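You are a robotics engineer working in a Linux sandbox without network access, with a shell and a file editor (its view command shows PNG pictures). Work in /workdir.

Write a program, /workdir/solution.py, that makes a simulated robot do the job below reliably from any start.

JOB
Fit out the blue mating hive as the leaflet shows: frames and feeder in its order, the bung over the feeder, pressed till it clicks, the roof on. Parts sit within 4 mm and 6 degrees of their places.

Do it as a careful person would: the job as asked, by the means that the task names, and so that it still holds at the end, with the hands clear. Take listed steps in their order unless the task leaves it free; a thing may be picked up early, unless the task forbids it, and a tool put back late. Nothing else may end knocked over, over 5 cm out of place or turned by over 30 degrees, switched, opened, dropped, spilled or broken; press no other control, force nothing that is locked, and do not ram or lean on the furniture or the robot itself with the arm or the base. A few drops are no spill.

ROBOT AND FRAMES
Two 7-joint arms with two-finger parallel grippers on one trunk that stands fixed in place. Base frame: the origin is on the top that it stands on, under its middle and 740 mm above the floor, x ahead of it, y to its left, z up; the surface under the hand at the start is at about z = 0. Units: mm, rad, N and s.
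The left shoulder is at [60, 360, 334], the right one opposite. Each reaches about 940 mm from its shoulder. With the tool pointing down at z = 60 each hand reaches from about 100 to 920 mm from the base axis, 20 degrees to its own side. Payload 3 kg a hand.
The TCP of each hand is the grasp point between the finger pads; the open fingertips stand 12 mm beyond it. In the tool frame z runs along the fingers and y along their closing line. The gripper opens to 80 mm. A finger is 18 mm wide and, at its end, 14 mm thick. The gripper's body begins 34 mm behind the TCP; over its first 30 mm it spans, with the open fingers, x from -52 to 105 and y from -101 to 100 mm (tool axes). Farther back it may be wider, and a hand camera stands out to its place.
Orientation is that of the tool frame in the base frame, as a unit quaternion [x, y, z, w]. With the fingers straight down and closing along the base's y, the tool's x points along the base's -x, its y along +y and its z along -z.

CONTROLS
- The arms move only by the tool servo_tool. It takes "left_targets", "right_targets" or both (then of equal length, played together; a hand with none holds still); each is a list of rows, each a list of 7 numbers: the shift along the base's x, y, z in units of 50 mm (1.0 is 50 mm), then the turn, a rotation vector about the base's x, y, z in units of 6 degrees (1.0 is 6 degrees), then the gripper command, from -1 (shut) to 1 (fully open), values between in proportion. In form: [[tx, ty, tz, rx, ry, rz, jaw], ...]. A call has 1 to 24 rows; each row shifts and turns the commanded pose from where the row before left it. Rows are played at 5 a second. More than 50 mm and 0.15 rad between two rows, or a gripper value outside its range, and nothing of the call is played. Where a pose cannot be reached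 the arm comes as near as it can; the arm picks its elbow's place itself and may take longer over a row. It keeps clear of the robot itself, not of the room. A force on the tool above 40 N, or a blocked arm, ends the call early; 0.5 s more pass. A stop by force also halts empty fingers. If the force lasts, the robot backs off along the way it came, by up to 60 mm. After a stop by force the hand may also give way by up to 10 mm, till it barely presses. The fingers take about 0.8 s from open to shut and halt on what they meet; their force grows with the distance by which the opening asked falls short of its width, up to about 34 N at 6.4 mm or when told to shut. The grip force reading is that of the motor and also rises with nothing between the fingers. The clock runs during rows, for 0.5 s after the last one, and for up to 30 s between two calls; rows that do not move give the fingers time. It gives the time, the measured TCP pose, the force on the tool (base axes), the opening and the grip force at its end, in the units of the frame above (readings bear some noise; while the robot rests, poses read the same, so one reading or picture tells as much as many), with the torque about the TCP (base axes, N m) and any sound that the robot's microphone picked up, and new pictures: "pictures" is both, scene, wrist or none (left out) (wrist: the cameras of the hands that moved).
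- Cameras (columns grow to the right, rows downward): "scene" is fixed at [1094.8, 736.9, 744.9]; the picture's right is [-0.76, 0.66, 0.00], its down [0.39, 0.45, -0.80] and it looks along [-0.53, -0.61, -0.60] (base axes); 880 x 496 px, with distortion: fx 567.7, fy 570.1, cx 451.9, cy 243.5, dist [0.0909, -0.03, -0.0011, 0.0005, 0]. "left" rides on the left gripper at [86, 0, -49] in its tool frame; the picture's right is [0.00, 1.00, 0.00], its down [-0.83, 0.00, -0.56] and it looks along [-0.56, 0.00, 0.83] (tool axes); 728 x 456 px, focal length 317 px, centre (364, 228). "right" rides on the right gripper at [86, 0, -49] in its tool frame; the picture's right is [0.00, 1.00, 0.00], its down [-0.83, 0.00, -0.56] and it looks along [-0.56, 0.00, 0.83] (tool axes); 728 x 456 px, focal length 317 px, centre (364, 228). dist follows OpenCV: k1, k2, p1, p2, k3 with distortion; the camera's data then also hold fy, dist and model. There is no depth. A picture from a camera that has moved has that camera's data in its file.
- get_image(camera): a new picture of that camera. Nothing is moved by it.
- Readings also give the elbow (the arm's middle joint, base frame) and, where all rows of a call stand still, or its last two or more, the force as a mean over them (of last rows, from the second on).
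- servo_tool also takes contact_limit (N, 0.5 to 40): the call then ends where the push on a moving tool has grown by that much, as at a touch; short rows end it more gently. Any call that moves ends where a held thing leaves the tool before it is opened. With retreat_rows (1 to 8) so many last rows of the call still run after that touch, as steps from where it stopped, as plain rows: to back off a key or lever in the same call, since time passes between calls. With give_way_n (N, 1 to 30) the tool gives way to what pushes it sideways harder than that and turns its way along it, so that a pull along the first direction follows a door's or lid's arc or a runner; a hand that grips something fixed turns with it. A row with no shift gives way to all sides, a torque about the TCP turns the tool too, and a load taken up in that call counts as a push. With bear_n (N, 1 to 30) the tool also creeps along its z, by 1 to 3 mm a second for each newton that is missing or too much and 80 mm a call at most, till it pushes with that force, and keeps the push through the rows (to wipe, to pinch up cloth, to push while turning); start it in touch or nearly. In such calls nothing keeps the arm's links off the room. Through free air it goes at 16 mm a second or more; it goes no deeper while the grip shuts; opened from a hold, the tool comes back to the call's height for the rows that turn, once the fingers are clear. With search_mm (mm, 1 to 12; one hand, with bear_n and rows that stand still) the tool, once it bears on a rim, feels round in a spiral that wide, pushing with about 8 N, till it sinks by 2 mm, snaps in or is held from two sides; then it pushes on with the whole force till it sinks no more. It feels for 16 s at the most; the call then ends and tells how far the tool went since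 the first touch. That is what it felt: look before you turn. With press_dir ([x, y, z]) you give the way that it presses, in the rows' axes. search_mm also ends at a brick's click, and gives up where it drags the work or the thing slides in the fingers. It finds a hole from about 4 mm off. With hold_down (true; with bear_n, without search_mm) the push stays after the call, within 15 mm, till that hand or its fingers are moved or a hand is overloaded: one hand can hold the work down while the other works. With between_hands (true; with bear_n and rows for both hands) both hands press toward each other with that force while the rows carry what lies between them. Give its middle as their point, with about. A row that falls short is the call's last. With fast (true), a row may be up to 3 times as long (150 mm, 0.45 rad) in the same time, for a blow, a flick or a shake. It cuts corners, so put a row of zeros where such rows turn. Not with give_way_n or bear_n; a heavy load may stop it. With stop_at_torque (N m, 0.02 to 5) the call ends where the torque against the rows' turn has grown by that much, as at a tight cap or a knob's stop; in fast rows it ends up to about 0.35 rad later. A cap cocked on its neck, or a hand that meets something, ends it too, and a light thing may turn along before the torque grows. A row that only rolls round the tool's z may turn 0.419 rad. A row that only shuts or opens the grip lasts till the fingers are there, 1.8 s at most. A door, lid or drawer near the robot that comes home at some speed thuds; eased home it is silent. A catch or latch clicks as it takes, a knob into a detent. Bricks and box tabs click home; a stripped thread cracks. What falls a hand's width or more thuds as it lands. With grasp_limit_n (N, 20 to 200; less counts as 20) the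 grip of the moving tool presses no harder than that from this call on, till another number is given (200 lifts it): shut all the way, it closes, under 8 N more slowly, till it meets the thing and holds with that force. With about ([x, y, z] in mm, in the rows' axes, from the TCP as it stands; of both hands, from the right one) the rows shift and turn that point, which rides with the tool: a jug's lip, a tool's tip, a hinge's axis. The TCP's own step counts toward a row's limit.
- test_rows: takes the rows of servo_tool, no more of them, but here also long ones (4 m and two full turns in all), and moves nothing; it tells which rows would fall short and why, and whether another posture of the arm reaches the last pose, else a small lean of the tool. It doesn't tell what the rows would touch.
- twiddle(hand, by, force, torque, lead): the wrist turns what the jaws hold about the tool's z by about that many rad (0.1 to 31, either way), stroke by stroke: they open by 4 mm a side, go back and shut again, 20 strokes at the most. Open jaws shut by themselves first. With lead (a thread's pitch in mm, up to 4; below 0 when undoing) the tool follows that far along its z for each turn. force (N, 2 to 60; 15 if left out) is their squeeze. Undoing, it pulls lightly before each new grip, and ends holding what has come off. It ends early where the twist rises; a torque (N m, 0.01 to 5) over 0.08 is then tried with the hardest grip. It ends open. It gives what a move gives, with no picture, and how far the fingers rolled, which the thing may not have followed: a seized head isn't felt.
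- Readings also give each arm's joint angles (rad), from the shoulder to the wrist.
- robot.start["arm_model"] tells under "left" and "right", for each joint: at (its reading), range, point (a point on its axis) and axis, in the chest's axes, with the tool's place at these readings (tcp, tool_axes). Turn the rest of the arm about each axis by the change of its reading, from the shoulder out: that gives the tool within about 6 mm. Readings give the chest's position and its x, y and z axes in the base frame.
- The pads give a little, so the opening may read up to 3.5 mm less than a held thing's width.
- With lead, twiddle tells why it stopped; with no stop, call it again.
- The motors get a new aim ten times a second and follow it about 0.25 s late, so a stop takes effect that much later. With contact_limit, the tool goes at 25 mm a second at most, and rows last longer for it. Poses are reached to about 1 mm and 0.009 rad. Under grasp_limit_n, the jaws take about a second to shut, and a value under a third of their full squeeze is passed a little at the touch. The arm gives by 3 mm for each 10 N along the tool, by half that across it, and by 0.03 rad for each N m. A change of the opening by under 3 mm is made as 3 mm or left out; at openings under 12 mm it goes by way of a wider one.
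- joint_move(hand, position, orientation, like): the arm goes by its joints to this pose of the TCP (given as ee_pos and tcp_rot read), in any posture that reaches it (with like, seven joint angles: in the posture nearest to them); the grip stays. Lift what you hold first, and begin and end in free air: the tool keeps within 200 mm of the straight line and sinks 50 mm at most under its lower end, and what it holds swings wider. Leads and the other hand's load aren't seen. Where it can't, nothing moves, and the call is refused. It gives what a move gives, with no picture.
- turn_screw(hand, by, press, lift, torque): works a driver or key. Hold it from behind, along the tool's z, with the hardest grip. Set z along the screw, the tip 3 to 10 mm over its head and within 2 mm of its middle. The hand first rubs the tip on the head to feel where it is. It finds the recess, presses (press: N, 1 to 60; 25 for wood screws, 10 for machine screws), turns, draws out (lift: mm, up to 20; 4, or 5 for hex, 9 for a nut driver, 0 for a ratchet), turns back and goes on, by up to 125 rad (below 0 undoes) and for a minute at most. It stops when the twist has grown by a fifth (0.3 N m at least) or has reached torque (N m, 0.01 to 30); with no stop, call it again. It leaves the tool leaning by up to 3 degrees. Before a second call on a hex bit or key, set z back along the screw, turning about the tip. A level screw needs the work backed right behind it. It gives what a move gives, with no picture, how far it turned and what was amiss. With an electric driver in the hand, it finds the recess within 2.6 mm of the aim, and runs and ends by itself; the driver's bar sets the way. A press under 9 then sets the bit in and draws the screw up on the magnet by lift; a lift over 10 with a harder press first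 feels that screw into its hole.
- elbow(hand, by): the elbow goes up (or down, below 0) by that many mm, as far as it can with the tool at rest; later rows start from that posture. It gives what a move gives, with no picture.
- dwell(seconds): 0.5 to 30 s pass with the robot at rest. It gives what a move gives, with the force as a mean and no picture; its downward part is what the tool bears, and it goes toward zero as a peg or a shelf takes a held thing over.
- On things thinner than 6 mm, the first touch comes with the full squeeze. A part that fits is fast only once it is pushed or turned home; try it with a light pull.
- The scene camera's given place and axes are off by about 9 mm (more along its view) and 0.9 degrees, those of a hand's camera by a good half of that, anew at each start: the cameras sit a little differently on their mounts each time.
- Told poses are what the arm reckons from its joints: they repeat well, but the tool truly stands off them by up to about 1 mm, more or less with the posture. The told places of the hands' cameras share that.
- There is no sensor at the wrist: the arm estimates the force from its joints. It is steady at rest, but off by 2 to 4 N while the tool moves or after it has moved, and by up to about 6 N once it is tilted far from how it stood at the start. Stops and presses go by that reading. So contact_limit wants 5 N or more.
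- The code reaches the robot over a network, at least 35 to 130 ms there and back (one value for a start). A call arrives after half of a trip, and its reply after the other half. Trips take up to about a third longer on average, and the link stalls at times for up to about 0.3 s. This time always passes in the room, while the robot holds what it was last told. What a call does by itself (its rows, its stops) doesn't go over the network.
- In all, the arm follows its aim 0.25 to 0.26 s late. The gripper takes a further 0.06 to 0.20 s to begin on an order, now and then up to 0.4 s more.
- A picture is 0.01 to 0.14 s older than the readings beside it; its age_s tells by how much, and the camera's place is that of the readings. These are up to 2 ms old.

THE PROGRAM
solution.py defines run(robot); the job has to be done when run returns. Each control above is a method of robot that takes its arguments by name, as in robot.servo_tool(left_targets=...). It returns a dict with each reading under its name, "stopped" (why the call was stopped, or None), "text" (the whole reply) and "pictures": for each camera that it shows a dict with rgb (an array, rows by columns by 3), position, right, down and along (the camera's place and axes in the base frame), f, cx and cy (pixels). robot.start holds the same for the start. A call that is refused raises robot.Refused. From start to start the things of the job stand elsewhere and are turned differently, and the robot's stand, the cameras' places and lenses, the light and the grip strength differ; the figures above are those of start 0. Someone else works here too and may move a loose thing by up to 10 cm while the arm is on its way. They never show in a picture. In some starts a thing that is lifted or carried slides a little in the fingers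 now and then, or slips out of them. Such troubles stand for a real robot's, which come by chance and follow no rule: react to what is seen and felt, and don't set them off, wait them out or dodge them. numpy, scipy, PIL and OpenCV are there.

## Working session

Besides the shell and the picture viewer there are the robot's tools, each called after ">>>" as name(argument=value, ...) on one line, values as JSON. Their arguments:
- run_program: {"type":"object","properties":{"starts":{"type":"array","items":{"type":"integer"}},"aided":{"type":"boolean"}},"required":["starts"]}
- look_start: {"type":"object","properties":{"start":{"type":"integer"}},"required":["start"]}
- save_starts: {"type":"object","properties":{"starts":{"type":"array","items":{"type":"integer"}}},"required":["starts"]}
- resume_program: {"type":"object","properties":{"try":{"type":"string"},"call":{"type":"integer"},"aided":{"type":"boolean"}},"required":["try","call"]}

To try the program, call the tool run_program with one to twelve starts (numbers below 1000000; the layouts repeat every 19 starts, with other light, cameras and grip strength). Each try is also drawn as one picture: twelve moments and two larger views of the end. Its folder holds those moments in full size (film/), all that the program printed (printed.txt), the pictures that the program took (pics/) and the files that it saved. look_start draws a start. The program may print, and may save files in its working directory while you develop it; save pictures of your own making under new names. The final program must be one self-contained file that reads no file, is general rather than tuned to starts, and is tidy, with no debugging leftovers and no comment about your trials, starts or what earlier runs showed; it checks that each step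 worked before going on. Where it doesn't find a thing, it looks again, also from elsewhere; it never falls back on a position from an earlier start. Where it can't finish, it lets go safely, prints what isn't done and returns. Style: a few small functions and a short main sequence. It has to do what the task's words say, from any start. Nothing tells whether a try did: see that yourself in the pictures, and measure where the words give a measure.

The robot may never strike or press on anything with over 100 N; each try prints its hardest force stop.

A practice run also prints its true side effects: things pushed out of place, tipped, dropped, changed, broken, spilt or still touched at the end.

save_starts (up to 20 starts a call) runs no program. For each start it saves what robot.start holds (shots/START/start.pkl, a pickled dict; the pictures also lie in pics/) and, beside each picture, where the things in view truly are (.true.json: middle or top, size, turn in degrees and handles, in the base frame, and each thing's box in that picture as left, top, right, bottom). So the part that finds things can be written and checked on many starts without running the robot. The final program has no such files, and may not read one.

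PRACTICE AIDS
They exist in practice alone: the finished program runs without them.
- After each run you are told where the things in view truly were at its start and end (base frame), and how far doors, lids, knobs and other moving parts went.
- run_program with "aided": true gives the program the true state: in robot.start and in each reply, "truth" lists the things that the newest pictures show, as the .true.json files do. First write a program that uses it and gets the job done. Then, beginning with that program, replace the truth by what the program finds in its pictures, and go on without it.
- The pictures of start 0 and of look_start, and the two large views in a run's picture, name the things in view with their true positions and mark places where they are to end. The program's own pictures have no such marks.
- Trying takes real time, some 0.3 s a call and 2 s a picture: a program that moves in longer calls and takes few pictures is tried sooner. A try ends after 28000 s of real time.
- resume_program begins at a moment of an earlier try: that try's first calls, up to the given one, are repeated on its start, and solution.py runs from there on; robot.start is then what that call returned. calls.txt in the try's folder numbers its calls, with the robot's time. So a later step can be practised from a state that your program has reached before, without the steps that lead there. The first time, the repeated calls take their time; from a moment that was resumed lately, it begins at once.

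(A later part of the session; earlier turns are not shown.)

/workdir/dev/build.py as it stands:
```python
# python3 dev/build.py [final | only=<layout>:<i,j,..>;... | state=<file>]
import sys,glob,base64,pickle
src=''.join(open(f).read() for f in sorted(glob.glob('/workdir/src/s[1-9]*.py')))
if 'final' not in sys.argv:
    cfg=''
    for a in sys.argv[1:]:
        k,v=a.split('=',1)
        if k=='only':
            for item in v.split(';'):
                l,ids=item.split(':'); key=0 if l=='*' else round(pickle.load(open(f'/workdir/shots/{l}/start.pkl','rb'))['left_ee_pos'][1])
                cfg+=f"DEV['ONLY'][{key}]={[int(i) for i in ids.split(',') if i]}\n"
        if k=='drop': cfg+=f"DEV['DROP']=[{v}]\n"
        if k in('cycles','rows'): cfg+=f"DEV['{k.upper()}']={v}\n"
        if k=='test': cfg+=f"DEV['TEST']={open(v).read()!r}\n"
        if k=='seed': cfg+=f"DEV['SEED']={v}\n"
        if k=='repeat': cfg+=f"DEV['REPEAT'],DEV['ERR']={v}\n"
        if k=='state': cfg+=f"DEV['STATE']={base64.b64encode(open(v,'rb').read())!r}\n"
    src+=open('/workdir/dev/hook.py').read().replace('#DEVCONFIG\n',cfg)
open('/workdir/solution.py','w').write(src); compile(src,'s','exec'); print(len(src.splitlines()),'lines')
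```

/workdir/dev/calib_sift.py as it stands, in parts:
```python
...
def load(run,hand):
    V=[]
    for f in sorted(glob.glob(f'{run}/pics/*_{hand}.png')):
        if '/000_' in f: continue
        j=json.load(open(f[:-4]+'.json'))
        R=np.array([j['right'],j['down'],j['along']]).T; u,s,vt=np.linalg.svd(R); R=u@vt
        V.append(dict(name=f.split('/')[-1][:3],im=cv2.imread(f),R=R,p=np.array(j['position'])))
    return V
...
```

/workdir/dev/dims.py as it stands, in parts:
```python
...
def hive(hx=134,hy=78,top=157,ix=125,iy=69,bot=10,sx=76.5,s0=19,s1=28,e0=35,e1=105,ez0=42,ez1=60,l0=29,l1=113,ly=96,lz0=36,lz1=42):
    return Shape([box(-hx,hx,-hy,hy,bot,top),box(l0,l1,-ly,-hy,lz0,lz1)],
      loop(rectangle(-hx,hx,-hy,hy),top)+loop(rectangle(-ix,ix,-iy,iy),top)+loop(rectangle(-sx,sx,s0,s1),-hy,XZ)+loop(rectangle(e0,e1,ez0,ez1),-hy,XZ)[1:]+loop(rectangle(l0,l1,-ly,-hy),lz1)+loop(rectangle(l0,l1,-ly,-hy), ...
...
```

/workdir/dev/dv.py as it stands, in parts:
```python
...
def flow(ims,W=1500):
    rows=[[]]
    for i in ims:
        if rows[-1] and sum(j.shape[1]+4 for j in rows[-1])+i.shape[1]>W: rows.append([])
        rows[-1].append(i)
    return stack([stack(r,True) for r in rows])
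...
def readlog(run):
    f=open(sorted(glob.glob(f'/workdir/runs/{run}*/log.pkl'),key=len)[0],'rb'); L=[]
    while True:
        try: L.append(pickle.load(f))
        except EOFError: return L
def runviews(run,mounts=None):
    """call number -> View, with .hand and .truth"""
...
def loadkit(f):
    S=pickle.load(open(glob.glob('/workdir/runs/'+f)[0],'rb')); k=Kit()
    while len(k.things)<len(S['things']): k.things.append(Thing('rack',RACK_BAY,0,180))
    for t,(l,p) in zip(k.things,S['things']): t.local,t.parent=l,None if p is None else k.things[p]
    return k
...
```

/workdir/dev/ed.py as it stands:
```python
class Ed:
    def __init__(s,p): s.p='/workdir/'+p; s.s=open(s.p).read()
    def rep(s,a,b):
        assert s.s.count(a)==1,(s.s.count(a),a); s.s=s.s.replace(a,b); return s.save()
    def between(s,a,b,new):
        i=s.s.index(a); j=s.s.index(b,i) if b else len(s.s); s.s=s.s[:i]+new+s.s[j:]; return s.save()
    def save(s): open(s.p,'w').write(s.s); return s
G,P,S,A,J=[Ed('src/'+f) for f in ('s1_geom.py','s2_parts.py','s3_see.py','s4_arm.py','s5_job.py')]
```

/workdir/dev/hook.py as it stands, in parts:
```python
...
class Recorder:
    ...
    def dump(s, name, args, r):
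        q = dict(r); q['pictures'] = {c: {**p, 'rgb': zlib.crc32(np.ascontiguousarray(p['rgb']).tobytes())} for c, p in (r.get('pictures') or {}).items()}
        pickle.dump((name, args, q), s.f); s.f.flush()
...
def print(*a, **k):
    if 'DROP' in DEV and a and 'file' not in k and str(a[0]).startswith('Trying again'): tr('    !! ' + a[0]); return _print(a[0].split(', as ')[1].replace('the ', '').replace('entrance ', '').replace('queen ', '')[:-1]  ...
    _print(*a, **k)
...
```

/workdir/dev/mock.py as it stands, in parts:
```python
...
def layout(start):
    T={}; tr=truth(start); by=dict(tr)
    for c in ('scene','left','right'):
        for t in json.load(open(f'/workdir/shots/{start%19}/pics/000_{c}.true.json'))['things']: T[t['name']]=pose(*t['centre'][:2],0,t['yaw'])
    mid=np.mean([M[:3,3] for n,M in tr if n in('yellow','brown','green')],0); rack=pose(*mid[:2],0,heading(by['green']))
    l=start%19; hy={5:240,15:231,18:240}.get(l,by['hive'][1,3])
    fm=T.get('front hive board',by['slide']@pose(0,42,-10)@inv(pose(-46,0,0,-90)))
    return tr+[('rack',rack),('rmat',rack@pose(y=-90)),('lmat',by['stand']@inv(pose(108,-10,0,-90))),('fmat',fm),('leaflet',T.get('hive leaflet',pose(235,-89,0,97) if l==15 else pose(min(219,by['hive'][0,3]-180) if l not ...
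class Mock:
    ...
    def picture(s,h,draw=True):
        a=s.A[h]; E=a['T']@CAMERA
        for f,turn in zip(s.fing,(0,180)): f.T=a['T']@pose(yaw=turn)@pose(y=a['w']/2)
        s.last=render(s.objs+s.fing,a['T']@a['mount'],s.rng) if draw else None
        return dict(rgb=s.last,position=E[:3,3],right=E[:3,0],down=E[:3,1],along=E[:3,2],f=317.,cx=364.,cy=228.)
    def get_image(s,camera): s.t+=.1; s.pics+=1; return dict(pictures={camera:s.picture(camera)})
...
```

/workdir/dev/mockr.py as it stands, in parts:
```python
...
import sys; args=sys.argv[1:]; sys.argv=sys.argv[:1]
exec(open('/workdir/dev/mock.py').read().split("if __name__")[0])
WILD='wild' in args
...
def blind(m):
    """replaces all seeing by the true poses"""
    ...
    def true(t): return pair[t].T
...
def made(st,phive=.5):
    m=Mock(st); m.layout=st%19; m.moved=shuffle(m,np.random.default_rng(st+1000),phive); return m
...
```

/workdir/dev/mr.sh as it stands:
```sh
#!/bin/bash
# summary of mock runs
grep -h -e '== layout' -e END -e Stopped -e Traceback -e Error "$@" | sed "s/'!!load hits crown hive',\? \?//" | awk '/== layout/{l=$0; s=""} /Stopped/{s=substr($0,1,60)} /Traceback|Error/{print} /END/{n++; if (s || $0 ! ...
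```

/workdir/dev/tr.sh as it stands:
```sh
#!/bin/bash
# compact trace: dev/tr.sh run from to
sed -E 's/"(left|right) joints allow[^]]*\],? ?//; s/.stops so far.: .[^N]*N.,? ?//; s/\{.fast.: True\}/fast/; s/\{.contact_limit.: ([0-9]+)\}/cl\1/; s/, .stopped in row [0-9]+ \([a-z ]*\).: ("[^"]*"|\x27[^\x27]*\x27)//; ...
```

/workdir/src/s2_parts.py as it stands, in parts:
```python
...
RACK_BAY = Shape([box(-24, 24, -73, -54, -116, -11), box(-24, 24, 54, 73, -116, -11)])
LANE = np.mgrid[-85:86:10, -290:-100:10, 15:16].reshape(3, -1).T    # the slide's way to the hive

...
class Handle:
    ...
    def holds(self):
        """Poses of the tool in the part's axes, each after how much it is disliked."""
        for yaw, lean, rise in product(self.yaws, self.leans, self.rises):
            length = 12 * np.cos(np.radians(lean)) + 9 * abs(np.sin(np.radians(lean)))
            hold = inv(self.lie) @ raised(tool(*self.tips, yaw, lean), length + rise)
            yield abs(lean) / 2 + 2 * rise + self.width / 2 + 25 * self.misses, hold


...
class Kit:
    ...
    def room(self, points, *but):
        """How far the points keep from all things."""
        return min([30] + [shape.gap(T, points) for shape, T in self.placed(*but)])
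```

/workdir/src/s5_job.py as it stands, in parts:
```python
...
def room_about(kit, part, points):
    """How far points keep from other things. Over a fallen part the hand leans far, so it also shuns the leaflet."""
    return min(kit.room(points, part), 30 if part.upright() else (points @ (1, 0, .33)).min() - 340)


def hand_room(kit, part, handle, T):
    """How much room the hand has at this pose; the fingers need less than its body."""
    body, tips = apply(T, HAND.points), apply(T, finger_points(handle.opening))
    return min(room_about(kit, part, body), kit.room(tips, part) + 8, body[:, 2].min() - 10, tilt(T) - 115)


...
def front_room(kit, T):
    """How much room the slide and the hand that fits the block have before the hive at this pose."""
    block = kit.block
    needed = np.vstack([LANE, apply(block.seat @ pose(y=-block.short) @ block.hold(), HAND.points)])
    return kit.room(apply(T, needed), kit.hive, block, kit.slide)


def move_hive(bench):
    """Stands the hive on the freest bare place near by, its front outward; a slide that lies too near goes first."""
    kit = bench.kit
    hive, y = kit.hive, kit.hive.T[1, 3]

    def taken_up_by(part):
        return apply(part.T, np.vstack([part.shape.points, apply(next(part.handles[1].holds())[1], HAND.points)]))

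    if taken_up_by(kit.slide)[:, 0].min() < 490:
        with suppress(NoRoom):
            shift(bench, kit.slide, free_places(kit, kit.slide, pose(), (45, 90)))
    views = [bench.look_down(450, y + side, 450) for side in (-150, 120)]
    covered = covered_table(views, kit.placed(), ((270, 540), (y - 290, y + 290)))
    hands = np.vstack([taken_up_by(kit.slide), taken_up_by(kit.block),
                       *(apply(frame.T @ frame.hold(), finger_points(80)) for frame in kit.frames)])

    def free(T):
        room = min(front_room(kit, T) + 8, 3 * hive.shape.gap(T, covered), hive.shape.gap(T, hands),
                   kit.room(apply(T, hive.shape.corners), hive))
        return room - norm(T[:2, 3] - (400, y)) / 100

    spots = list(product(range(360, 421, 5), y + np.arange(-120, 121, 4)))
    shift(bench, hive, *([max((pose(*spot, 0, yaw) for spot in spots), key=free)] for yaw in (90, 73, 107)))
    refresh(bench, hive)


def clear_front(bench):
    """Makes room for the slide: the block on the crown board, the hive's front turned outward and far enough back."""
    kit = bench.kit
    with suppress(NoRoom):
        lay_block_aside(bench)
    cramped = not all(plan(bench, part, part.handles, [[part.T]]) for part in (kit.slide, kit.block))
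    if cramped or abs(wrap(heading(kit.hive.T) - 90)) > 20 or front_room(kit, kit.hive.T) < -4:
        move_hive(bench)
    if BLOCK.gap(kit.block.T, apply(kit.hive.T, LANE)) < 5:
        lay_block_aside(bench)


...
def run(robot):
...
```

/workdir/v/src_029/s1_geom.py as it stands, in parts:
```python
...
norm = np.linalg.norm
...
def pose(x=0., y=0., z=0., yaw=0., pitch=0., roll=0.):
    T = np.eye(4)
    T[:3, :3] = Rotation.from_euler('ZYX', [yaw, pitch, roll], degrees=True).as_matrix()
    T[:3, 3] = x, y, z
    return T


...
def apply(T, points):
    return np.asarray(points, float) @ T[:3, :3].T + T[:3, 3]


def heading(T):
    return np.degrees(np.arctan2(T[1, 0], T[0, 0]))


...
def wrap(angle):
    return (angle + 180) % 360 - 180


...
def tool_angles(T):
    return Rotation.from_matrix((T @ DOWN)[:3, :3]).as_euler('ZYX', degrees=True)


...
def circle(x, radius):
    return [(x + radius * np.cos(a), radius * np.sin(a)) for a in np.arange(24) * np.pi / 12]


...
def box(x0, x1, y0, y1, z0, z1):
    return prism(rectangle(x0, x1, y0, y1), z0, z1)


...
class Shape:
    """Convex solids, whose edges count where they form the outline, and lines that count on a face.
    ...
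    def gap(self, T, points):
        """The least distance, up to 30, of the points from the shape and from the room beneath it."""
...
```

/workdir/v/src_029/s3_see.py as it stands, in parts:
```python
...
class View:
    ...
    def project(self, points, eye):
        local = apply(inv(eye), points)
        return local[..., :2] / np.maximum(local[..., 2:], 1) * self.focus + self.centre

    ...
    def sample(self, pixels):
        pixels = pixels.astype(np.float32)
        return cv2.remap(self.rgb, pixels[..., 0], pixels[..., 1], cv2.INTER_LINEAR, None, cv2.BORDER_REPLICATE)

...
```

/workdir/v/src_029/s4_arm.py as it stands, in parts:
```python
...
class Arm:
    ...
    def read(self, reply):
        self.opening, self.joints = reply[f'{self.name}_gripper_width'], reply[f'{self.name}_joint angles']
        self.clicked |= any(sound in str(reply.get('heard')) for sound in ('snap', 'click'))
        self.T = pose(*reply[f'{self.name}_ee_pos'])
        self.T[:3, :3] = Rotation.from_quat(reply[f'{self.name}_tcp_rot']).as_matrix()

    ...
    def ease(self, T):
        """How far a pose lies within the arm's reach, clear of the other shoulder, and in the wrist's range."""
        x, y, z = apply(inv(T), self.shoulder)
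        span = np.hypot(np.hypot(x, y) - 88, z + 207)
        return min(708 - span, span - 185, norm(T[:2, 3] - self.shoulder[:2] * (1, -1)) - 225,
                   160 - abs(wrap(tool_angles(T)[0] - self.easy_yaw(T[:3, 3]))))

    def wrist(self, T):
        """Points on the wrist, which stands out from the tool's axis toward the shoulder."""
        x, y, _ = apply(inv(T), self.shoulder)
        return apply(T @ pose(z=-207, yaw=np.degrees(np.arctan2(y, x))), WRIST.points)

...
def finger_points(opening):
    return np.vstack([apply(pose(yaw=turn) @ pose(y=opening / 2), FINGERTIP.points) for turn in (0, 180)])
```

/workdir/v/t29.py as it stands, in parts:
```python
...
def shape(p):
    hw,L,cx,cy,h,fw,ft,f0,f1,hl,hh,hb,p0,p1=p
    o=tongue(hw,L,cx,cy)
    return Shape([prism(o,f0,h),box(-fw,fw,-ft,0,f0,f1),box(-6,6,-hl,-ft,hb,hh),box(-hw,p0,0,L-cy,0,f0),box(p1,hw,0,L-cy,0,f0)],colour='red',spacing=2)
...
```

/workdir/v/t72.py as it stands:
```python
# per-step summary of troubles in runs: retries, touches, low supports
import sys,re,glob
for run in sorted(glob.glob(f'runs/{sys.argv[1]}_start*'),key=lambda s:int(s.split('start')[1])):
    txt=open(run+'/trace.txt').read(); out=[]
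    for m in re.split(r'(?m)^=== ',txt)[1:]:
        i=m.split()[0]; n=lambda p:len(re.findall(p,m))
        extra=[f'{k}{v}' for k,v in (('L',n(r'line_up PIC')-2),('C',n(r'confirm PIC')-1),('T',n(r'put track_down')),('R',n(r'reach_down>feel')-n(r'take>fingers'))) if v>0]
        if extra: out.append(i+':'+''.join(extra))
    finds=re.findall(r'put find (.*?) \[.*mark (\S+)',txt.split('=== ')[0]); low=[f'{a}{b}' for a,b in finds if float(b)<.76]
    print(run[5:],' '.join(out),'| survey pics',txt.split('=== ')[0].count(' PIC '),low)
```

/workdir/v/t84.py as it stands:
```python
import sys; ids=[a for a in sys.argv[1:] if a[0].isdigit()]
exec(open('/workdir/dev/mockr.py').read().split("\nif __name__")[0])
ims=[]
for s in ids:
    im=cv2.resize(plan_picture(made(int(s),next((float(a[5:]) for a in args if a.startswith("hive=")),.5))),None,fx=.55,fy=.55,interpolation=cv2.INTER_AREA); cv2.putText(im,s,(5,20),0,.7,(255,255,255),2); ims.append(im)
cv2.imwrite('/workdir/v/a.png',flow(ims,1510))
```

```bash
cd /workdir; W=210 dev/tr.sh 029_start138 168 191 | cut -c1-230; grep -n -e 'put ' runs/029_start138/trace.txt | grep -e hive -e slide -e block | cut -c1-140 | head -14; grep 'set_down>let_go>move' runs/029_start138/trace.txt | cut -c1-150
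```

```text
#168 track_down>look_again>look_down PIC left
 put track_down brown frame [400.4 424.4 116.4 89.7 0.7 0.1] mark 0.94
#169 t368 take>send>travel l9 fast [400.7 425.3 179.8 -0.6 -0.1 -12.1] F [-0.6 0.1 0.9] w 23.8 
#170 take>confirm PIC left
 put confirm brown frame [400.1 424.2 116.8 89.7 1.1 0.6] mark 0.91
#171 t369 take><genexpr>>reach_down>move l2 [400 426.1 163.5 -0.2 0.3 -12.4] F [-1.7 1 0.8] w 23.8 {'stopped': 'r2 the force on the tool passed its limit at 40 N (the readings are from after the stop)'}
#172 t372 refresh>look_down>send>travel l10 fast [415.6 260.2 337.1 -0.1 30.2 0] F [-0.5 -0.8 0.2] w 79.6 
#173 refresh>look_down PIC left
 put refresh hive body [398.5 264.9 0 90.5 0 0] mark 0.99
#174 t375 track_down>look_down>send>travel l8 fast [420.5 419.5 298 -0.1 29.8 0.2] F [-1.4 -1 -0.9] w 79.6 
#175 track_down>look_down PIC left
#176 t378 track_down>look_again>look_down>send>travel l7 fast [422.3 529.1 277.2 0.3 30.1 0.1] F [-1.2 -1.6 -0.1] w 79.6 
#177 track_down>look_again>look_down PIC left
 put track_down brown frame [400.9 424.8 118.7 89.8 0.4 0] mark 0.94
#178 t388 take>send>travel l8 fast [401.3 425.7 182.8 -0.4 -0.2 -9.1] F [-1.5 1.5 -1.2] w 23.8 
#179 take>confirm PIC left
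 put confirm brown frame [399.9 424.5 117.2 89.6 0.2 0.7] mark 0.88
#180 t390 take><genexpr>>reach_down>move l2 [400.2 426.2 164.9 -0.5 0.6 -9.2] F [-1.3 0.4 3.8] w 23.8 {'stopped': 'r2 the force on the tool passed its limit at 40 N (the readings are from after the stop)'}
#181 t392 refresh>look_down>send>travel l10 fast [415.5 260.2 336.2 -0.2 30 -0.2] F [-1.3 -0.7 -0.8] w 79.9 
#182 refresh>look_down PIC left
 put refresh hive body [398.9 265.3 0 90.5 0 0] mark 0.99
#183 t395 track_down>look_down>send>travel l8 fast [420.2 418.8 297.8 0.5 30 0.4] F [-1.3 -1.2 -0.6] w 79.9 
#184 track_down>look_down PIC left
#185 t399 track_down>look_again>look_down>send>travel l7 fast [421.4 529.3 277.7 -0.4 30 -0.2] F [-1.6 -0.1 -1.3] w 79.9 
#186 track_down>look_again>look_down PIC left
 put track_down brown frame [401 424.5 118.5 89.9 0.3 -0.3] mark 0.89
#187 t409 take>send>travel l8 fast [401.5 425.5 182.2 -0.1 -0.1 -9.1] F [-0.3 0.6 -1.3] w 23.8 
#188 take>confirm PIC left
 put confirm brown frame [399.3 424.4 117.8 89.7 0.6 0.6] mark 0.91
#189 t411 take><genexpr>>reach_down>move l2 [400.4 426.3 165 -0.2 0.6 -8.9] F [-2.3 -0.9 4.1] w 23.8 {'stopped': 'r2 the force on the tool passed its limit at 40 N (the readings are from after the stop)'}
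#190 t414 park>travel l11 fast [580 359.3 449.2 -45 -0.1 -0.1] F [-1.7 0.3 -0.8] w 23.8 
#191 t416 park>travel l10 fast [475.3 600.5 450.5 -14.9 0.1 -0.1] F [-1.2 0.2 -0.5] w 23.8 
5:    put find hive body [306.6 266.9  11.5  -1.0   0.1  -0.2] mark 0.87
14:    put calibrate hive body [306.8 268.0  -0.0 179.1   0.0  -0.0] mark 0.00
25:    put calibrate hive body [306.6 268.3   0.0 179.3  -0.0  -0.0] mark 0.00
28:    put find floor slide [572.9 127.7  10.3  -9.9  -0.2  -0.3] mark 0.95
29:    put find entrance block [ 650.2  298.1    9.6 -157.1   -0.2   -0.0] mark 0.83
51:    put confirm entrance block [ 650.0  297.9   10.7 -157.3    0.3    0.5] mark 0.77
63:    put confirm floor slide [572.8 127.0  10.5  -9.9   0.1   0.1] mark 0.75
83:    put confirm hive body [306.3 268.3   0.3 179.3  -0.0  -0.0] mark 0.89
99:    put refresh hive body [400.5 265.5  -0.0  89.9  -0.0  -0.0] mark 0.99
103:    put confirm floor slide [624.9 139.2  10.7  45.0   0.1  -0.6] mark 0.92
159:    put confirm entrance block [607.6 436.6  18.0  92.1  -0.1   0.2] mark 0.91
276:    put refresh hive body [398.5 265.4  -0.0  90.5   0.0  -0.0] mark 0.99
288:    put refresh hive body [398.8 265.2   0.0  90.6   0.0  -0.0] mark 0.99
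300:    put refresh hive body [398.5 264.9  -0.0  90.5  -0.0   0.0] mark 0.99
#41 t117 clear_front>lay_block_aside>shift>set_down>let_go>move l4  [598.1 414.4 102.1  90.3   0.1   0.1] F [-1.0  0.6 -0.2] w 40.0 
#52 t143 clear_front>move_hive>shift>set_down>let_go>move l4  [649.8 113.5  92.3 -44.9  -0.3  -0.0] F [-0.3  0.8  0.5] w 32.0 
#71 t193 clear_front>move_hive>shift>set_down>let_go>move r4  [332.8 264.6 197.1  89.8   0.0   0.2] F [-1.1 -0.6 -0.9] w 50.0 
```

View /workdir/runs/029_start138/film.png

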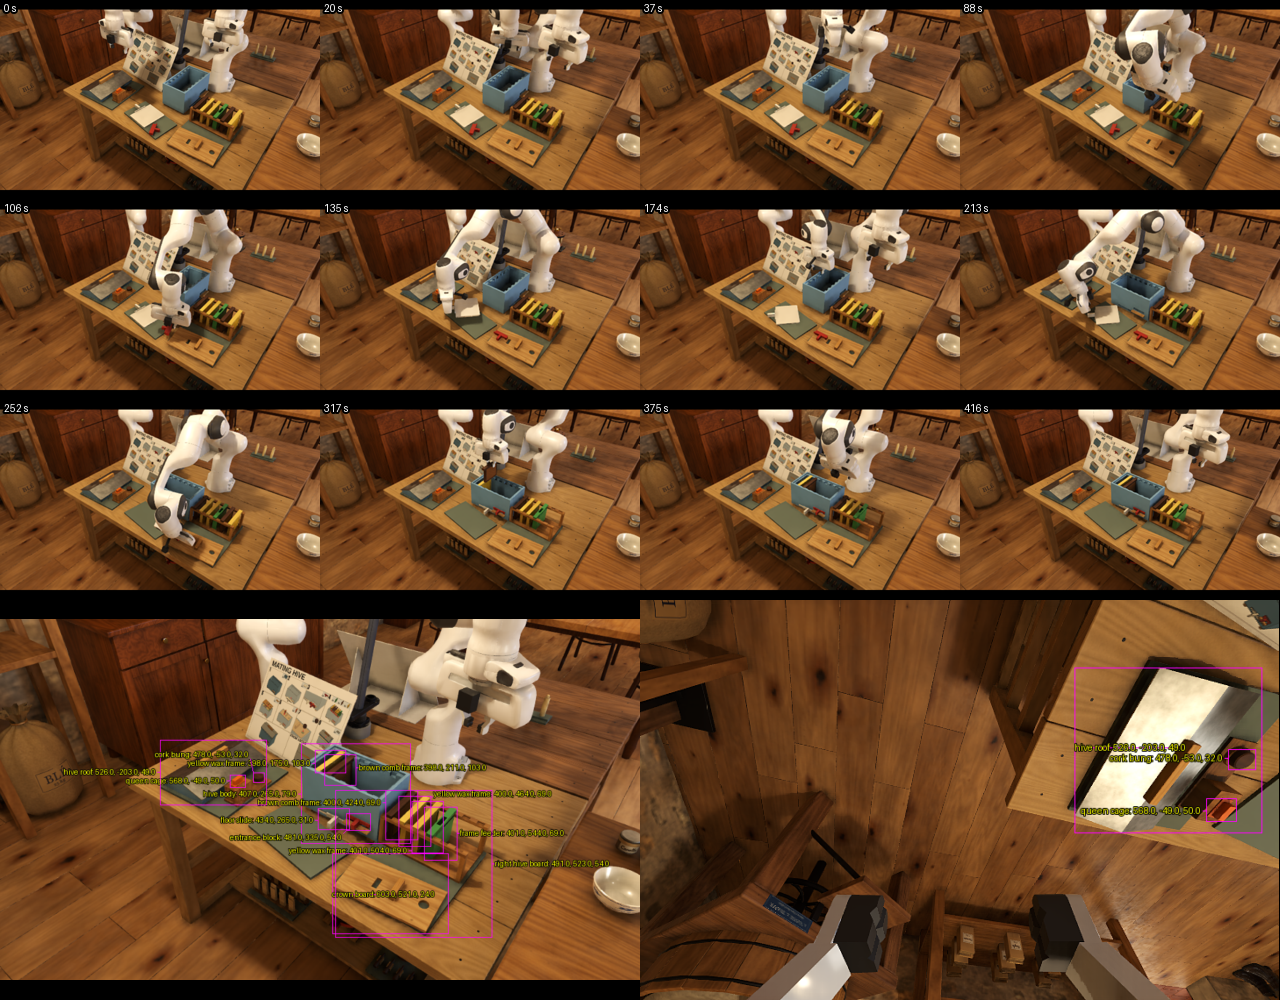

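```bash
cd /workdir && export OMP_NUM_THREADS=1; grep -n 'class Replay\|def readlog' -A8 dev/dv.py | head -30; cat > dev/replay.py <<'EOF'
exec(open('/workdir/dev/dv.py').read())
class Replay:
    class Refused(Exception): pass
    def __init__(s,run):
        d=sorted(glob.glob(f'/workdir/runs/{run}*'),key=len)[0]; s.L=readlog(run); s.n=0; s.pics={}
        for f in glob.glob(d+'/pics/*.png'):
            im=np.ascontiguousarray(cv2.imread(f)[...,::-1]); s.pics[zlib.crc32(im.tobytes())]=im
        s.start=s.fill(s.L[0][2])
    def fill(s,r): return {**r,'pictures':{c:{**p,'rgb':s.pics.get(p['rgb'])} for c,p in r['pictures'].items()}}
    def __getattr__(s,name):
        def call(**args):
            s.n+=1; nm,a,r=s.L[s.n]; assert nm==name,(s.n,nm,name); return s.fill(r)
        return call
EOF
cat > v/t89.py <<'EOF'
exec(open('/workdir/dev/replay.py').read())
_shift=shift
def shift(bench,part,*ch):
    if part is not bench.kit.hive: return _shift(bench,part,*ch)
    L=sys._getframe(1).f_locals; kit=bench.kit
    pickle.dump(dict(covered=L['covered'],views=[(v.rgb,v.eye,v.tool) for v in L['views']],things=[t.T for t in kit.things]),open('v/mh.pkl','wb'))
    print([ (c[0][:2,3],heading(c[0])) for c in ch])
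    for y in range(190,280,8):
      for x in (400,):
        T=pose(x,y,0,90); h=kit.hive
        print(x,y,np.array([front_room(kit,T)+8,3*h.shape.gap(T,L['covered']),h.shape.gap(T,L['hands']),kit.room(apply(T,h.shape.corners),h)]))
    ims=[]
    for v in L['views']:
        im=v.rgb[...,::-1].astype(np.uint8).copy()
        for p in v.project(L['covered'],v.eye): cv2.circle(im,tuple(int(q) for q in p),0,(0,0,255),1)
        ims.append(im)
    cv2.imwrite('v/a.png',np.hstack(ims)); sys.exit()
run(Replay('029_start138'))
EOF
python3 v/t89.py
```

```text
83:def readlog(run):
84-    f=open(sorted(glob.glob(f'/workdir/runs/{run}*/log.pkl'),key=len)[0],'rb'); L=[]
85-    while True:
86-        try: L.append(pickle.load(f))
87-        except EOFError: return L
88-def runviews(run,mounts=None):
89-    """call number -> View, with .hand and .truth"""
90-    d=sorted(glob.glob(f'/workdir/runs/{run}*'),key=len)[0]; L=readlog(run); V={}
91-    if mounts is None and not glob.glob(d+'/state_*.pkl'): mounts=dict(left=CAMERA,right=CAMERA)
--
118:class Replay:
119-    class Refused(Exception): pass
120-    def __init__(s,run):
121-        d=sorted(glob.glob(f'/workdir/runs/{run}*'),key=len)[0]; s.L=readlog(run); s.n=0; s.pics={}
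122-        for f in glob.glob(d+'/pics/*.png'):
123-            im=np.ascontiguousarray(cv2.imread(f)[...,::-1]); s.pics[zlib.crc32(im.tobytes())]=im
124-        s.start=s.L[0][2]
125-    def __getattr__(s,name):
126-        def call(**a):
[(array([400.  , 264.28]), np.float64(89.99999999999999)), (array([390.  , 236.28]), np.float64(73.0)), (array([380.  , 268.28]), np.float64(106.99999999999999))]
400 190 [ 38.   -60.     4.22  19.78]
400 198 [ 38.   -60.     4.22  23.45]
400 206 [ 38.   -60.     4.22  29.1 ]
400 214 [ 38.   -60.     4.22  30.  ]
400 222 [ 38.   -48.85  -0.62  30.  ]
400 230 [ 38.   -24.85  -7.44  30.  ]
400 238 [38.   -9.85 -5.75 27.94]
400 246 [38.   14.15 -6.5  19.94]
400 254 [38.   33.   -7.25 11.94]
400 262 [38.   15.85 -4.45  3.97]
400 270 [38.   -3.   -7.93 -3.95]
400 278 [34.17 -3.   -5.06 -4.27]
```

View /workdir/v/a.png

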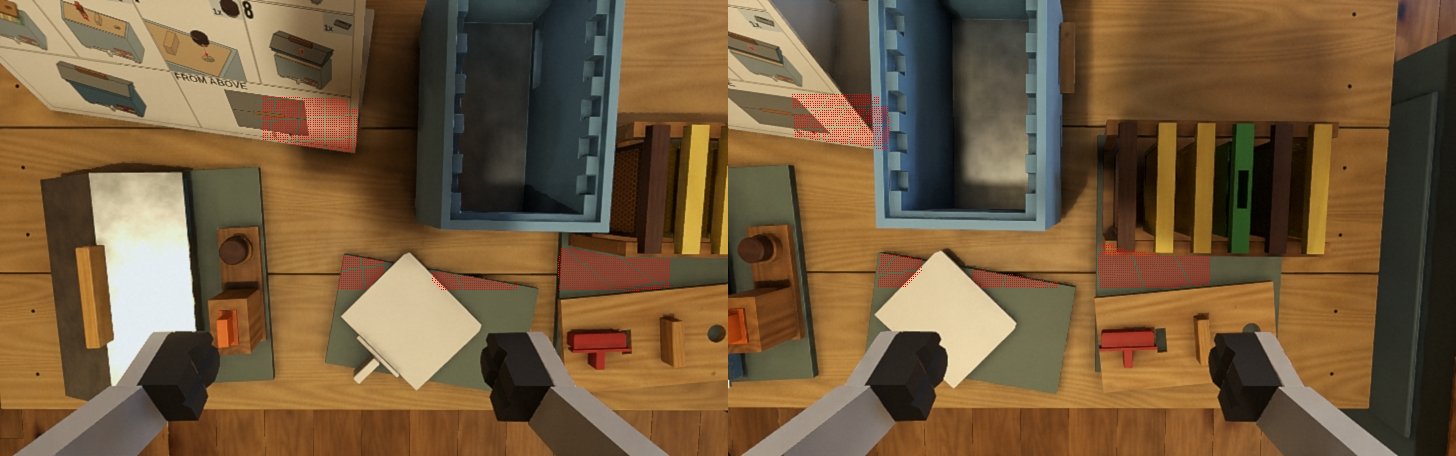

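```bash
cd /workdir && export OMP_NUM_THREADS=1; cat > /tmp/e.py <<'EOF'
exec(open('/workdir/dev/ed.py').read())
P.rep("LANE = np","HIVE_BULK = Shape([box(-134, 134, -78, 78, 0, 157), box(28, 112, -96, -78, 0, 44)])\nLANE = np")
J.rep("finger_points(80)) for frame","finger_points(24)) for frame")
J.rep("""        room = min(front_room(kit, T) + 8, 3 * hive.shape.gap(T, covered), hive.shape.gap(T, hands),
                   kit.room(apply(T, hive.shape.corners), hive))
""","""        room = min(front_room(kit, T) + 8, 3 * HIVE_BULK.gap(T, covered), HIVE_BULK.gap(T, hands),
                   kit.room(apply(T, HIVE_BULK.corners), hive))
""")
EOF
python3 /tmp/e.py; sed -i 's/h.shape.gap/HIVE_BULK.gap/g; s/range(190,280,8)/range(228,260,4)/' v/t89.py; python3 v/t89.py; for s in 020_start81 021_start100 022_start119 020_start91 021_start110 022_start129 020_start94 021_start113 026_start18; do echo $s $(grep -m1 'put refresh hive' runs/$s/trace.txt | cut -c25-70) $(grep 'put find brown' runs/$s/trace.txt | sort -k6 | cut -c25-42); done
```

```text
[(array([395.  , 244.28]), np.float64(89.99999999999999)), (array([380.  , 236.28]), np.float64(73.0)), (array([385.  , 236.28]), np.float64(106.99999999999999))]
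400 228 [ 38.   -30.85   4.22  30.  ]
400 232 [ 38.   -18.85   4.22  30.  ]
400 236 [ 38.   -15.     4.22  29.94]
400 240 [38.   -3.85  4.22 25.94]
400 244 [38.    8.15  4.22 21.94]
400 248 [38.   20.15  1.38 17.94]
400 252 [38.   32.15 -2.62 13.94]
400 256 [38.   33.   -6.62  9.94]
020_start81 y [307.3 263.5 -0.0 179.9 -0.0 -0.0] mark 0 [398.2 424.5 115. [399.1 584.3 116.
021_start100 y [373.9 252.4 0.0 89.4 -0.0 -0.0] mark 0 [401.7 424.0 116. [400.8 582.4 118.
022_start119 y [374.3 252.3 0.0 90.2 0.0 0.0] mark 0 [400.1 423.5 116. [399.3 583.3 117.
020_start91 y [375.6 247.2 0.1 90.2 -0.0 0.0] mark 0 [392.2 461.5 116. [381.8 620.7 116.
021_start110 y [379.1 263.0 0.0 90.4 -0.0 0.0] mark 0 [391.6 461.7 116. [380.6 620.5 117.
022_start129 y [374.7 205.4 0.0 89.8 0.0 0.0] mark 0 [391.3 461.6 117. [380.9 620.5 118.
020_start94 y [388.7 275.6 0.1 89.2 -0.0 0.0] mark 0 [429.0 456.1 115. [397.8 612.1 116.
021_start113 y [390.0 276.8 0.1 89.5 0.0 -0.0] mark 0 [429.4 456.7 116. [398.5 613.0 116.
026_start18 y [390.5 220.8 -0.0 89.8 0.0 -0.0] mark 0 [429.1 456.7 116. [395.0 612.1 117.
```

```bash
cd /workdir && export OMP_NUM_THREADS=1; python3 dev/build.py
(timeout 575 python3 dev/mockr.py fast upto=5 hive=1 400-419 > v/m1.txt 2>&1 &
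timeout 575 python3 dev/mockr.py fast upto=5 hive=1 420-439 > v/m2.txt 2>&1; wait); dev/mr.sh v/m1.txt v/m2.txt; grep -c 'grip.*hive' v/m1.txt v/m2.txt
```

```text
1552 lines
== layout 411 12 ['hive [346 233] 0', 'slide [602 154] 90', 'block [537 306] -79']
      Stopped, as the entrance block cannot be taken. Not fitted:  seated 0 warn ['!!load hits hive leaflet']
34 layouts
v/m1.txt:18
v/m2.txt:17
```

```bash
cd /workdir && export OMP_NUM_THREADS=1; cat v/m1.txt | cut -c1-150 | awk '/== layout (411)/{p=1} /END/{p=0} p' | cut -c1-110; python3 v/t84.py hive=1 411; grep -h 'down hive' v/m1.txt v/m2.txt | awk '{print $6,$7,$8,$9}' | tr '\n' ';' | cut -c1-900
```

```text
== layout 411 12 ['hive [346 233] 0', 'slide [602 154] 90', 'block [537 306] -79']
   MOCK t=26 grip left hive [-0.3  0.3  3.1] [-180.   -0.    0.]
   MOCK t=33 !!load hits hive leaflet
   MOCK t=38 down hive [360. 250.  -1.] 90 drop -1.2
Trying again, as the entrance block cannot be taken.
   MOCK t=54 grip left hive [ 0.2 -0.1  2.9] [-90.  -0.   0.]
   MOCK t=55 !!load hits hive leaflet
   MOCK t=63 down hive [360. 249.  -1.] 90 drop -0.7
Trying again, as the entrance block cannot be taken.
   MOCK t=79 grip left hive [-0.3 -0.2  3. ] [-90.  -0.   0.]
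   MOCK t=80 !!load hits hive leaflet
   MOCK t=88 down hive [360. 249.  -1.] 90 drop -1.0
Trying again, as the entrance block cannot be taken.
   MOCK t=105 grip left hive [ 0.2 -0.   3.3] [-90.   0.  -0.]
   MOCK t=106 !!load hits hive leaflet
   MOCK t=114 down hive [360. 249.  -1.] 90 drop -1.2
Stopped, as the entrance block cannot be taken. Not fitted: floor slide, entrance block, yellow frame, brown f
214. -1.] 90 drop;-87. -1.] 90 drop;247. -1.] 90 drop;231. -1.] 90 drop;216. -1.] 90 drop;243. -1.] 90 drop;231. -1.] 73 drop;215. -1.] 90 drop;210. -1.] 90 drop;45. -1.] 90 drop;250. -1.] 90 drop;249. -1.] 90 drop;249. -1.] 90 drop;249. -1.] 90 drop;197. -1.] 90 drop;211. -1.] 90 drop;263. -1.] 90 drop;26. -1.] 90 drop;-70. -1.] 90 drop;222. -1.] 90 drop;222. -1.] 90 drop;169. -1.] 90 drop;211. -1.] 90 drop;220. -1.] 90 drop;270. -1.] 90 drop;230. -1.] 90 drop;218. -0.] 90 drop;67. -1.] 90 drop;232. -1.] 90 drop;208. -1.] 90 drop;219. -1.] 90 drop;245. -1.] 90 drop;28. -1.] 90 drop;-2. -1.] 90 drop;256. -1.] 90 drop;
```

View /workdir/v/a.png

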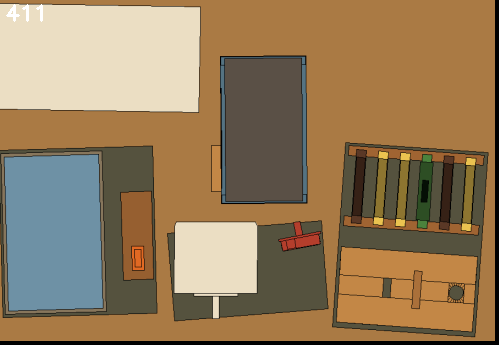

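```bash
cd /workdir && export OMP_NUM_THREADS=1; cat > /tmp/e.py <<'EOF'
exec(open('/workdir/dev/ed.py').read())
J.rep("""        room = min(front_room(kit, T) + 8, 3 * HIVE_BULK.gap(T, covered), HIVE_BULK.gap(T, hands),
                   kit.room(apply(T, HIVE_BULK.corners), hive))
        return room - norm(T[:2, 3] - (400, y)) / 100
""","""        room = min(front_room(kit, T) + 8, 3 * HIVE_BULK.gap(T, covered), kit.room(apply(T, HIVE_BULK.corners), hive))
        return min(room, HIVE_BULK.gap(T, hands)) + 2 * min(room, 0) - norm(T[:2, 3] - (400, y)) / 100
""")
EOF
python3 /tmp/e.py; cat > v/t85.py <<'EOF'
import sys; sys.argv=['x']
exec(open('/workdir/dev/mockr.py').read().split("\nif __name__")[0])
m=made(411,1); blind(m); _plan=plan; cnt=[0]
def plan(bench,part,handles,goals):
    r=_plan(bench,part,handles,goals); kit=bench.kit
    if part is kit.block and len(goals)==2:
        print('goal',[g[0][:2,3] for g in goals],bool(r)); cnt[0]+=1
        for h in handles[1:4] if cnt[0]>1 else []:
            for d,hold in h.holds():
                Ts=[T@hold for T in [part.T,goals[0][0],goals[1][0]]]
                print('  ',h.tips,tool_angles(Ts[0]).round(),np.array([hand_room(kit,part,h,T) for T in Ts]).round(),*[np.array([min(a.ease(T),2*room_about(kit,part,a.wrist(T))-12) for T in Ts]).round() for a in bench.arms[:1]])
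        if cnt[0]>1: sys.exit()
    return r
run(m)
EOF
python3 v/t85.py
```

```text
goal [array([625.11, 416.84]), array([636.4 , 576.44])] False
   MOCK t=26 grip left hive [-0.3  0.3  3.1] [-180.   -0.    0.]
   MOCK t=33 !!load hits hive leaflet
   MOCK t=38 down hive [360. 254.  -1.] 90 drop -1.2
goal [array([625.11, 416.84]), array([636.4 , 576.44])] False
   (0, -21, 2.5) [11. -0.  0.] [-9. 10. 10.] [27. 19.  5.]
   (0, -21, 2.5) [11. 15.  0.] [-9. 10. 10.] [48. 19.  5.]
   (0, -21, 2.5) [ 11. -15.   0.] [-10.  10.  10.] [-11.  19.   5.]
   (0, -21, 2.5) [11. 28. -0.] [-9. 10. 10.] [ 48. -16. -25.]
   (0, -21, 2.5) [ 11. -28.   0.] [-10.  10.  10.] [-27.  19.   5.]
   (0, -21, 2.5) [-169.    0.    0.] [-9. 10. 10.] [27. 48. 48.]
   (0, -21, 2.5) [-169.   15.    0.] [-10.  10.  10.] [-11.  48.  48.]
   (0, -21, 2.5) [-169.  -15.    0.] [-9. -1. -1.] [43. 43. 48.]
   (0, -21, 2.5) [-169.   28.    0.] [-9. 10. 10.] [-27.  48.  48.]
   (0, -21, 2.5) [-169.  -28.    0.] [-9. -9. -9.] [ 43. -16. -25.]
   (0, -5, 2.5) [-79.  -0.   0.] [-6.  5.  5.] [27. 31. 45.]
   (0, -5, 2.5) [-79.  15.   0.] [-5.  3.  3.] [-11.  31.  45.]
   (0, -5, 2.5) [-79. -15.   0.] [-10.   5.   5.] [-1. 31. 45.]
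   (0, -5, 2.5) [-79.  28.   0.] [-1.  2.  2.] [-18.  23.  45.]
   (0, -5, 2.5) [-79. -28.   0.] [-10.   6.   6.] [-20.  31.  18.]
   (0, -5, 2.5) [101.  -0.   0.] [-5.  5.  5.] [ 8. 48. 48.]
   (0, -5, 2.5) [101.  15.  -0.] [-10.   5.   5.] [-1. 48. 48.]
   (0, -5, 2.5) [101. -15.  -0.] [-3.  3.  3.] [-11.  48.  48.]
   (0, -5, 2.5) [101.  28.   0.] [-10.   6.   6.] [-20.  48.  18.]
   (0, -5, 2.5) [101. -28.  -0.] [-1. -2.  2.] [-18.  23.  48.]
   (-22, 7.3, 2.5) [-79.  -0.   0.] [-9. -6. -6.] [27. 29. 44.]
   (-22, 7.3, 2.5) [-79.  15.   0.] [-7. -7. -7.] [-11.  29.  44.]
   (-22, 7.3, 2.5) [-79. -15.   0.] [-9. -5. -5.] [ 4. 29. 44.]
   (-22, 7.3, 2.5) [-79.  28.   0.] [ 5. -8. -8.] [-21.  20.  44.]
   (-22, 7.3, 2.5) [-79. -28.   0.] [-9. -5. -5.] [-8. 26. 14.]
   (-22, 7.3, 2.5) [101.  -0.   0.] [ 3. -6. -6.] [11. 48. 48.]
   (-22, 7.3, 2.5) [101.  15.  -0.] [-7. -5. -5.] [ 4. 48. 48.]
   (-22, 7.3, 2.5) [101. -15.  -0.] [ 5. -7. -7.] [-11.  48.  48.]
   (-22, 7.3, 2.5) [101.  28.   0.] [-9. -5. -5.] [-8. 26. 14.]
   (-22, 7.3, 2.5) [101. -28.  -0.] [ 3. -8. -8.] [-21.  20.  48.]
```

```bash
cd /workdir && export OMP_NUM_THREADS=1; cat > /tmp/e.py <<'EOF'
exec(open('/workdir/dev/ed.py').read())
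J.rep("""        room = min(front_room(kit, T) + 8, 3 * HIVE_BULK.gap(T, covered), kit.room(apply(T, HIVE_BULK.corners), hive))
""","""        room = min(front_room(kit, T) + 8, 3 * HIVE_BULK.gap(T, covered) - 6,
                   kit.room(apply(T, HIVE_BULK.corners), hive))
""")
J.rep("""    cramped = not all(plan(bench, part, part.handles, [[part.T]]) for part in (kit.slide, kit.block))
    if cramped or abs(wrap(heading(kit.hive.T) - 90)) > 20 or front_room(kit, kit.hive.T) < -4:
        move_hive(bench)
""","""    roomy = front_room(kit, kit.hive.T) > -4 and all(plan(bench, p, p.handles, [[p.T]]) for p in (kit.slide, kit.block))
    if abs(wrap(heading(kit.hive.T) - 90)) > 20 or not roomy and kit.hive.home is None:
        move_hive(bench)
""")
EOF
python3 /tmp/e.py; python3 v/t89.py | head -1; python3 dev/build.py; awk 'length>120{print FILENAME": "FNR": "length}' src/*.py; python3 v/t72.py 029 2>&1 | tail -30
```

```text
[(array([400.  , 244.28]), np.float64(89.99999999999999)), (array([385.  , 236.28]), np.float64(73.0)), (array([380.  , 252.28]), np.float64(106.99999999999999))]
1552 lines
029_start111 0:C2 11:C1T1 | survey pics 13 ['queen cage0.75']
029_start112 0:C2 | survey pics 11 ['bung0.74']
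029_start115 0:C2 2:C1T1 6:L1 7:L1 | survey pics 11 []
029_start117 0:C2 6:L1 | survey pics 12 ['entrance block0.75', 'bung0.75']
029_start118 0:C1 7:C1T1 | survey pics 9 ['yellow frame0.75']
029_start120 0:C2 6:L1 | survey pics 10 []
029_start121 0:C1 | survey pics 10 []
029_start122 0:C3T1 6:L1 | survey pics 9 []
029_start123 0:C3T1 | survey pics 11 []
029_start124 0:C2 3:L2C1 4:L1 7:L1 | survey pics 10 []
029_start131 0:C2 5:L1 7:L1 | survey pics 11 []
029_start138 0:C3 2:L1 4:C3T4 | survey pics 11 []
```

```bash
cd /workdir && export OMP_NUM_THREADS=1; cat > v/t90.py <<'EOF'
exec(open('/workdir/dev/dv.py').read())
ims=[]
for r in ['029_start111','029_start115','029_start118','029_start122','029_start124','029_start138']:
    V=runviews(r); S=loadkit(r+'/state_0_*'); hy=S.hive.T[1,3]
    c=np.array([[290,hy-320,120.]])
    def sc(v):
        p=v.project(c,v.eye)[0]; d=(c[0]-v.eye[:3,3]); 
        return (-abs(p[0]-364)/364-abs(p[1]-228)/228*.8-norm(d)/300+2*(-d[0])/norm(d)) if d@v.eye[:3,2]>0 else -99
    v=max(V.values(),key=sc)
    ys,zs=np.meshgrid(np.arange(-280,280,1.15),np.arange(270,-10,-1.))
    P=np.dstack([325-zs*.3,hy-320+ys,zs]); im=v.sample(v.project(P,v.eye))[...,::-1].astype(np.uint8).copy(); cv2.putText(im,r,(5,15),0,.5,(255,255,255),1); ims.append(im)
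cv2.imwrite('v/a.png',flow(ims,1500))
EOF
python3 v/t90.py
```

```text
(no output)
```

View /workdir/v/a.png

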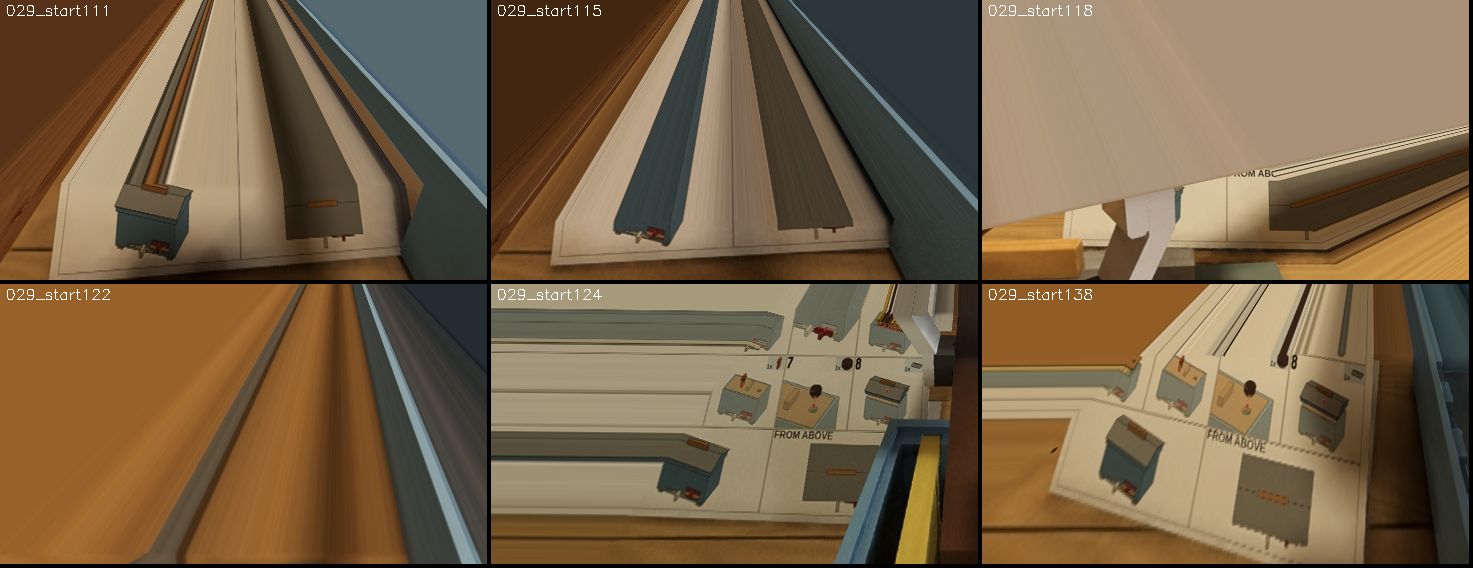

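```bash
cd /workdir && export OMP_NUM_THREADS=1; cat > v/t90.py <<'EOF'
import json,cv2,numpy as np,glob
ims=[]
for l in range(19):
    j=json.load(open(f'shots/{l}/pics/000_scene.true.json')); t=[t for t in j['things'] if 'leaflet' in t['name']]
    if not t: continue
    k=[k for k in t[0] if 'box' in k][0]; a,b,c,d=map(int,t[0][k]); im=cv2.imread(f'shots/{l}/pics/000_scene.png')
    w,h=c-a,d-b; im=im[max(0,b+int(.1*h)):b+int(.6*h),a+int(.5*w):c]
    im=cv2.resize(im,(240,240),interpolation=cv2.INTER_CUBIC); im=(255*(im/max(1,np.percentile(im,99))).clip(0,1)**.8).astype(np.uint8); cv2.putText(im,str(l),(5,18),0,.6,(0,0,255),2); ims.append(im)
while len(ims)%6: ims.append(ims[0]*0)
cv2.imwrite('v/a.png',np.vstack([np.hstack(ims[i:i+6]) for i in range(0,len(ims),6)])); print(len(ims))
EOF
python3 v/t90.py
```

```text
6
```

View /workdir/v/a.png

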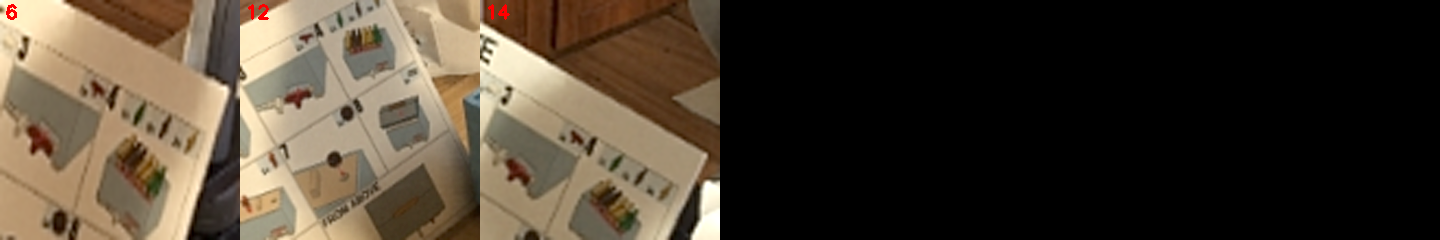

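```bash
cd /workdir && export OMP_NUM_THREADS=1; cat > v/t90.py <<'EOF'
exec(open('/workdir/dev/mock.py').read().split("if __name__")[0])
ims=[]
for l in range(19):
    T=dict(layout(l))['leaflet']; j=json.load(open(f'shots/{l}/pics/000_scene.json')); im=cv2.imread(f'shots/{l}/pics/000_scene.png')
    p=np.array([T[0,3]-20,T[1,3]+160,190.])-j['position']; q=np.array([p@j['right'],p@j['down']])/(p@j['along'])*j['f']+(j['cx'],j['cy'])
    im=cv2.getRectSubPix(im,(90,90),tuple(map(float,q))); im=cv2.resize(im,(250,250),interpolation=cv2.INTER_CUBIC); im=(255*(im/max(1,np.percentile(im,99))).clip(0,1)**.8).astype(np.uint8); cv2.putText(im,str(l),(5,18),0,.6,(0,0,255),2); ims.append(im)
cv2.imwrite('v/a.png',flow(ims,1780))
EOF
python3 v/t90.py
```

```text
(no output)
```

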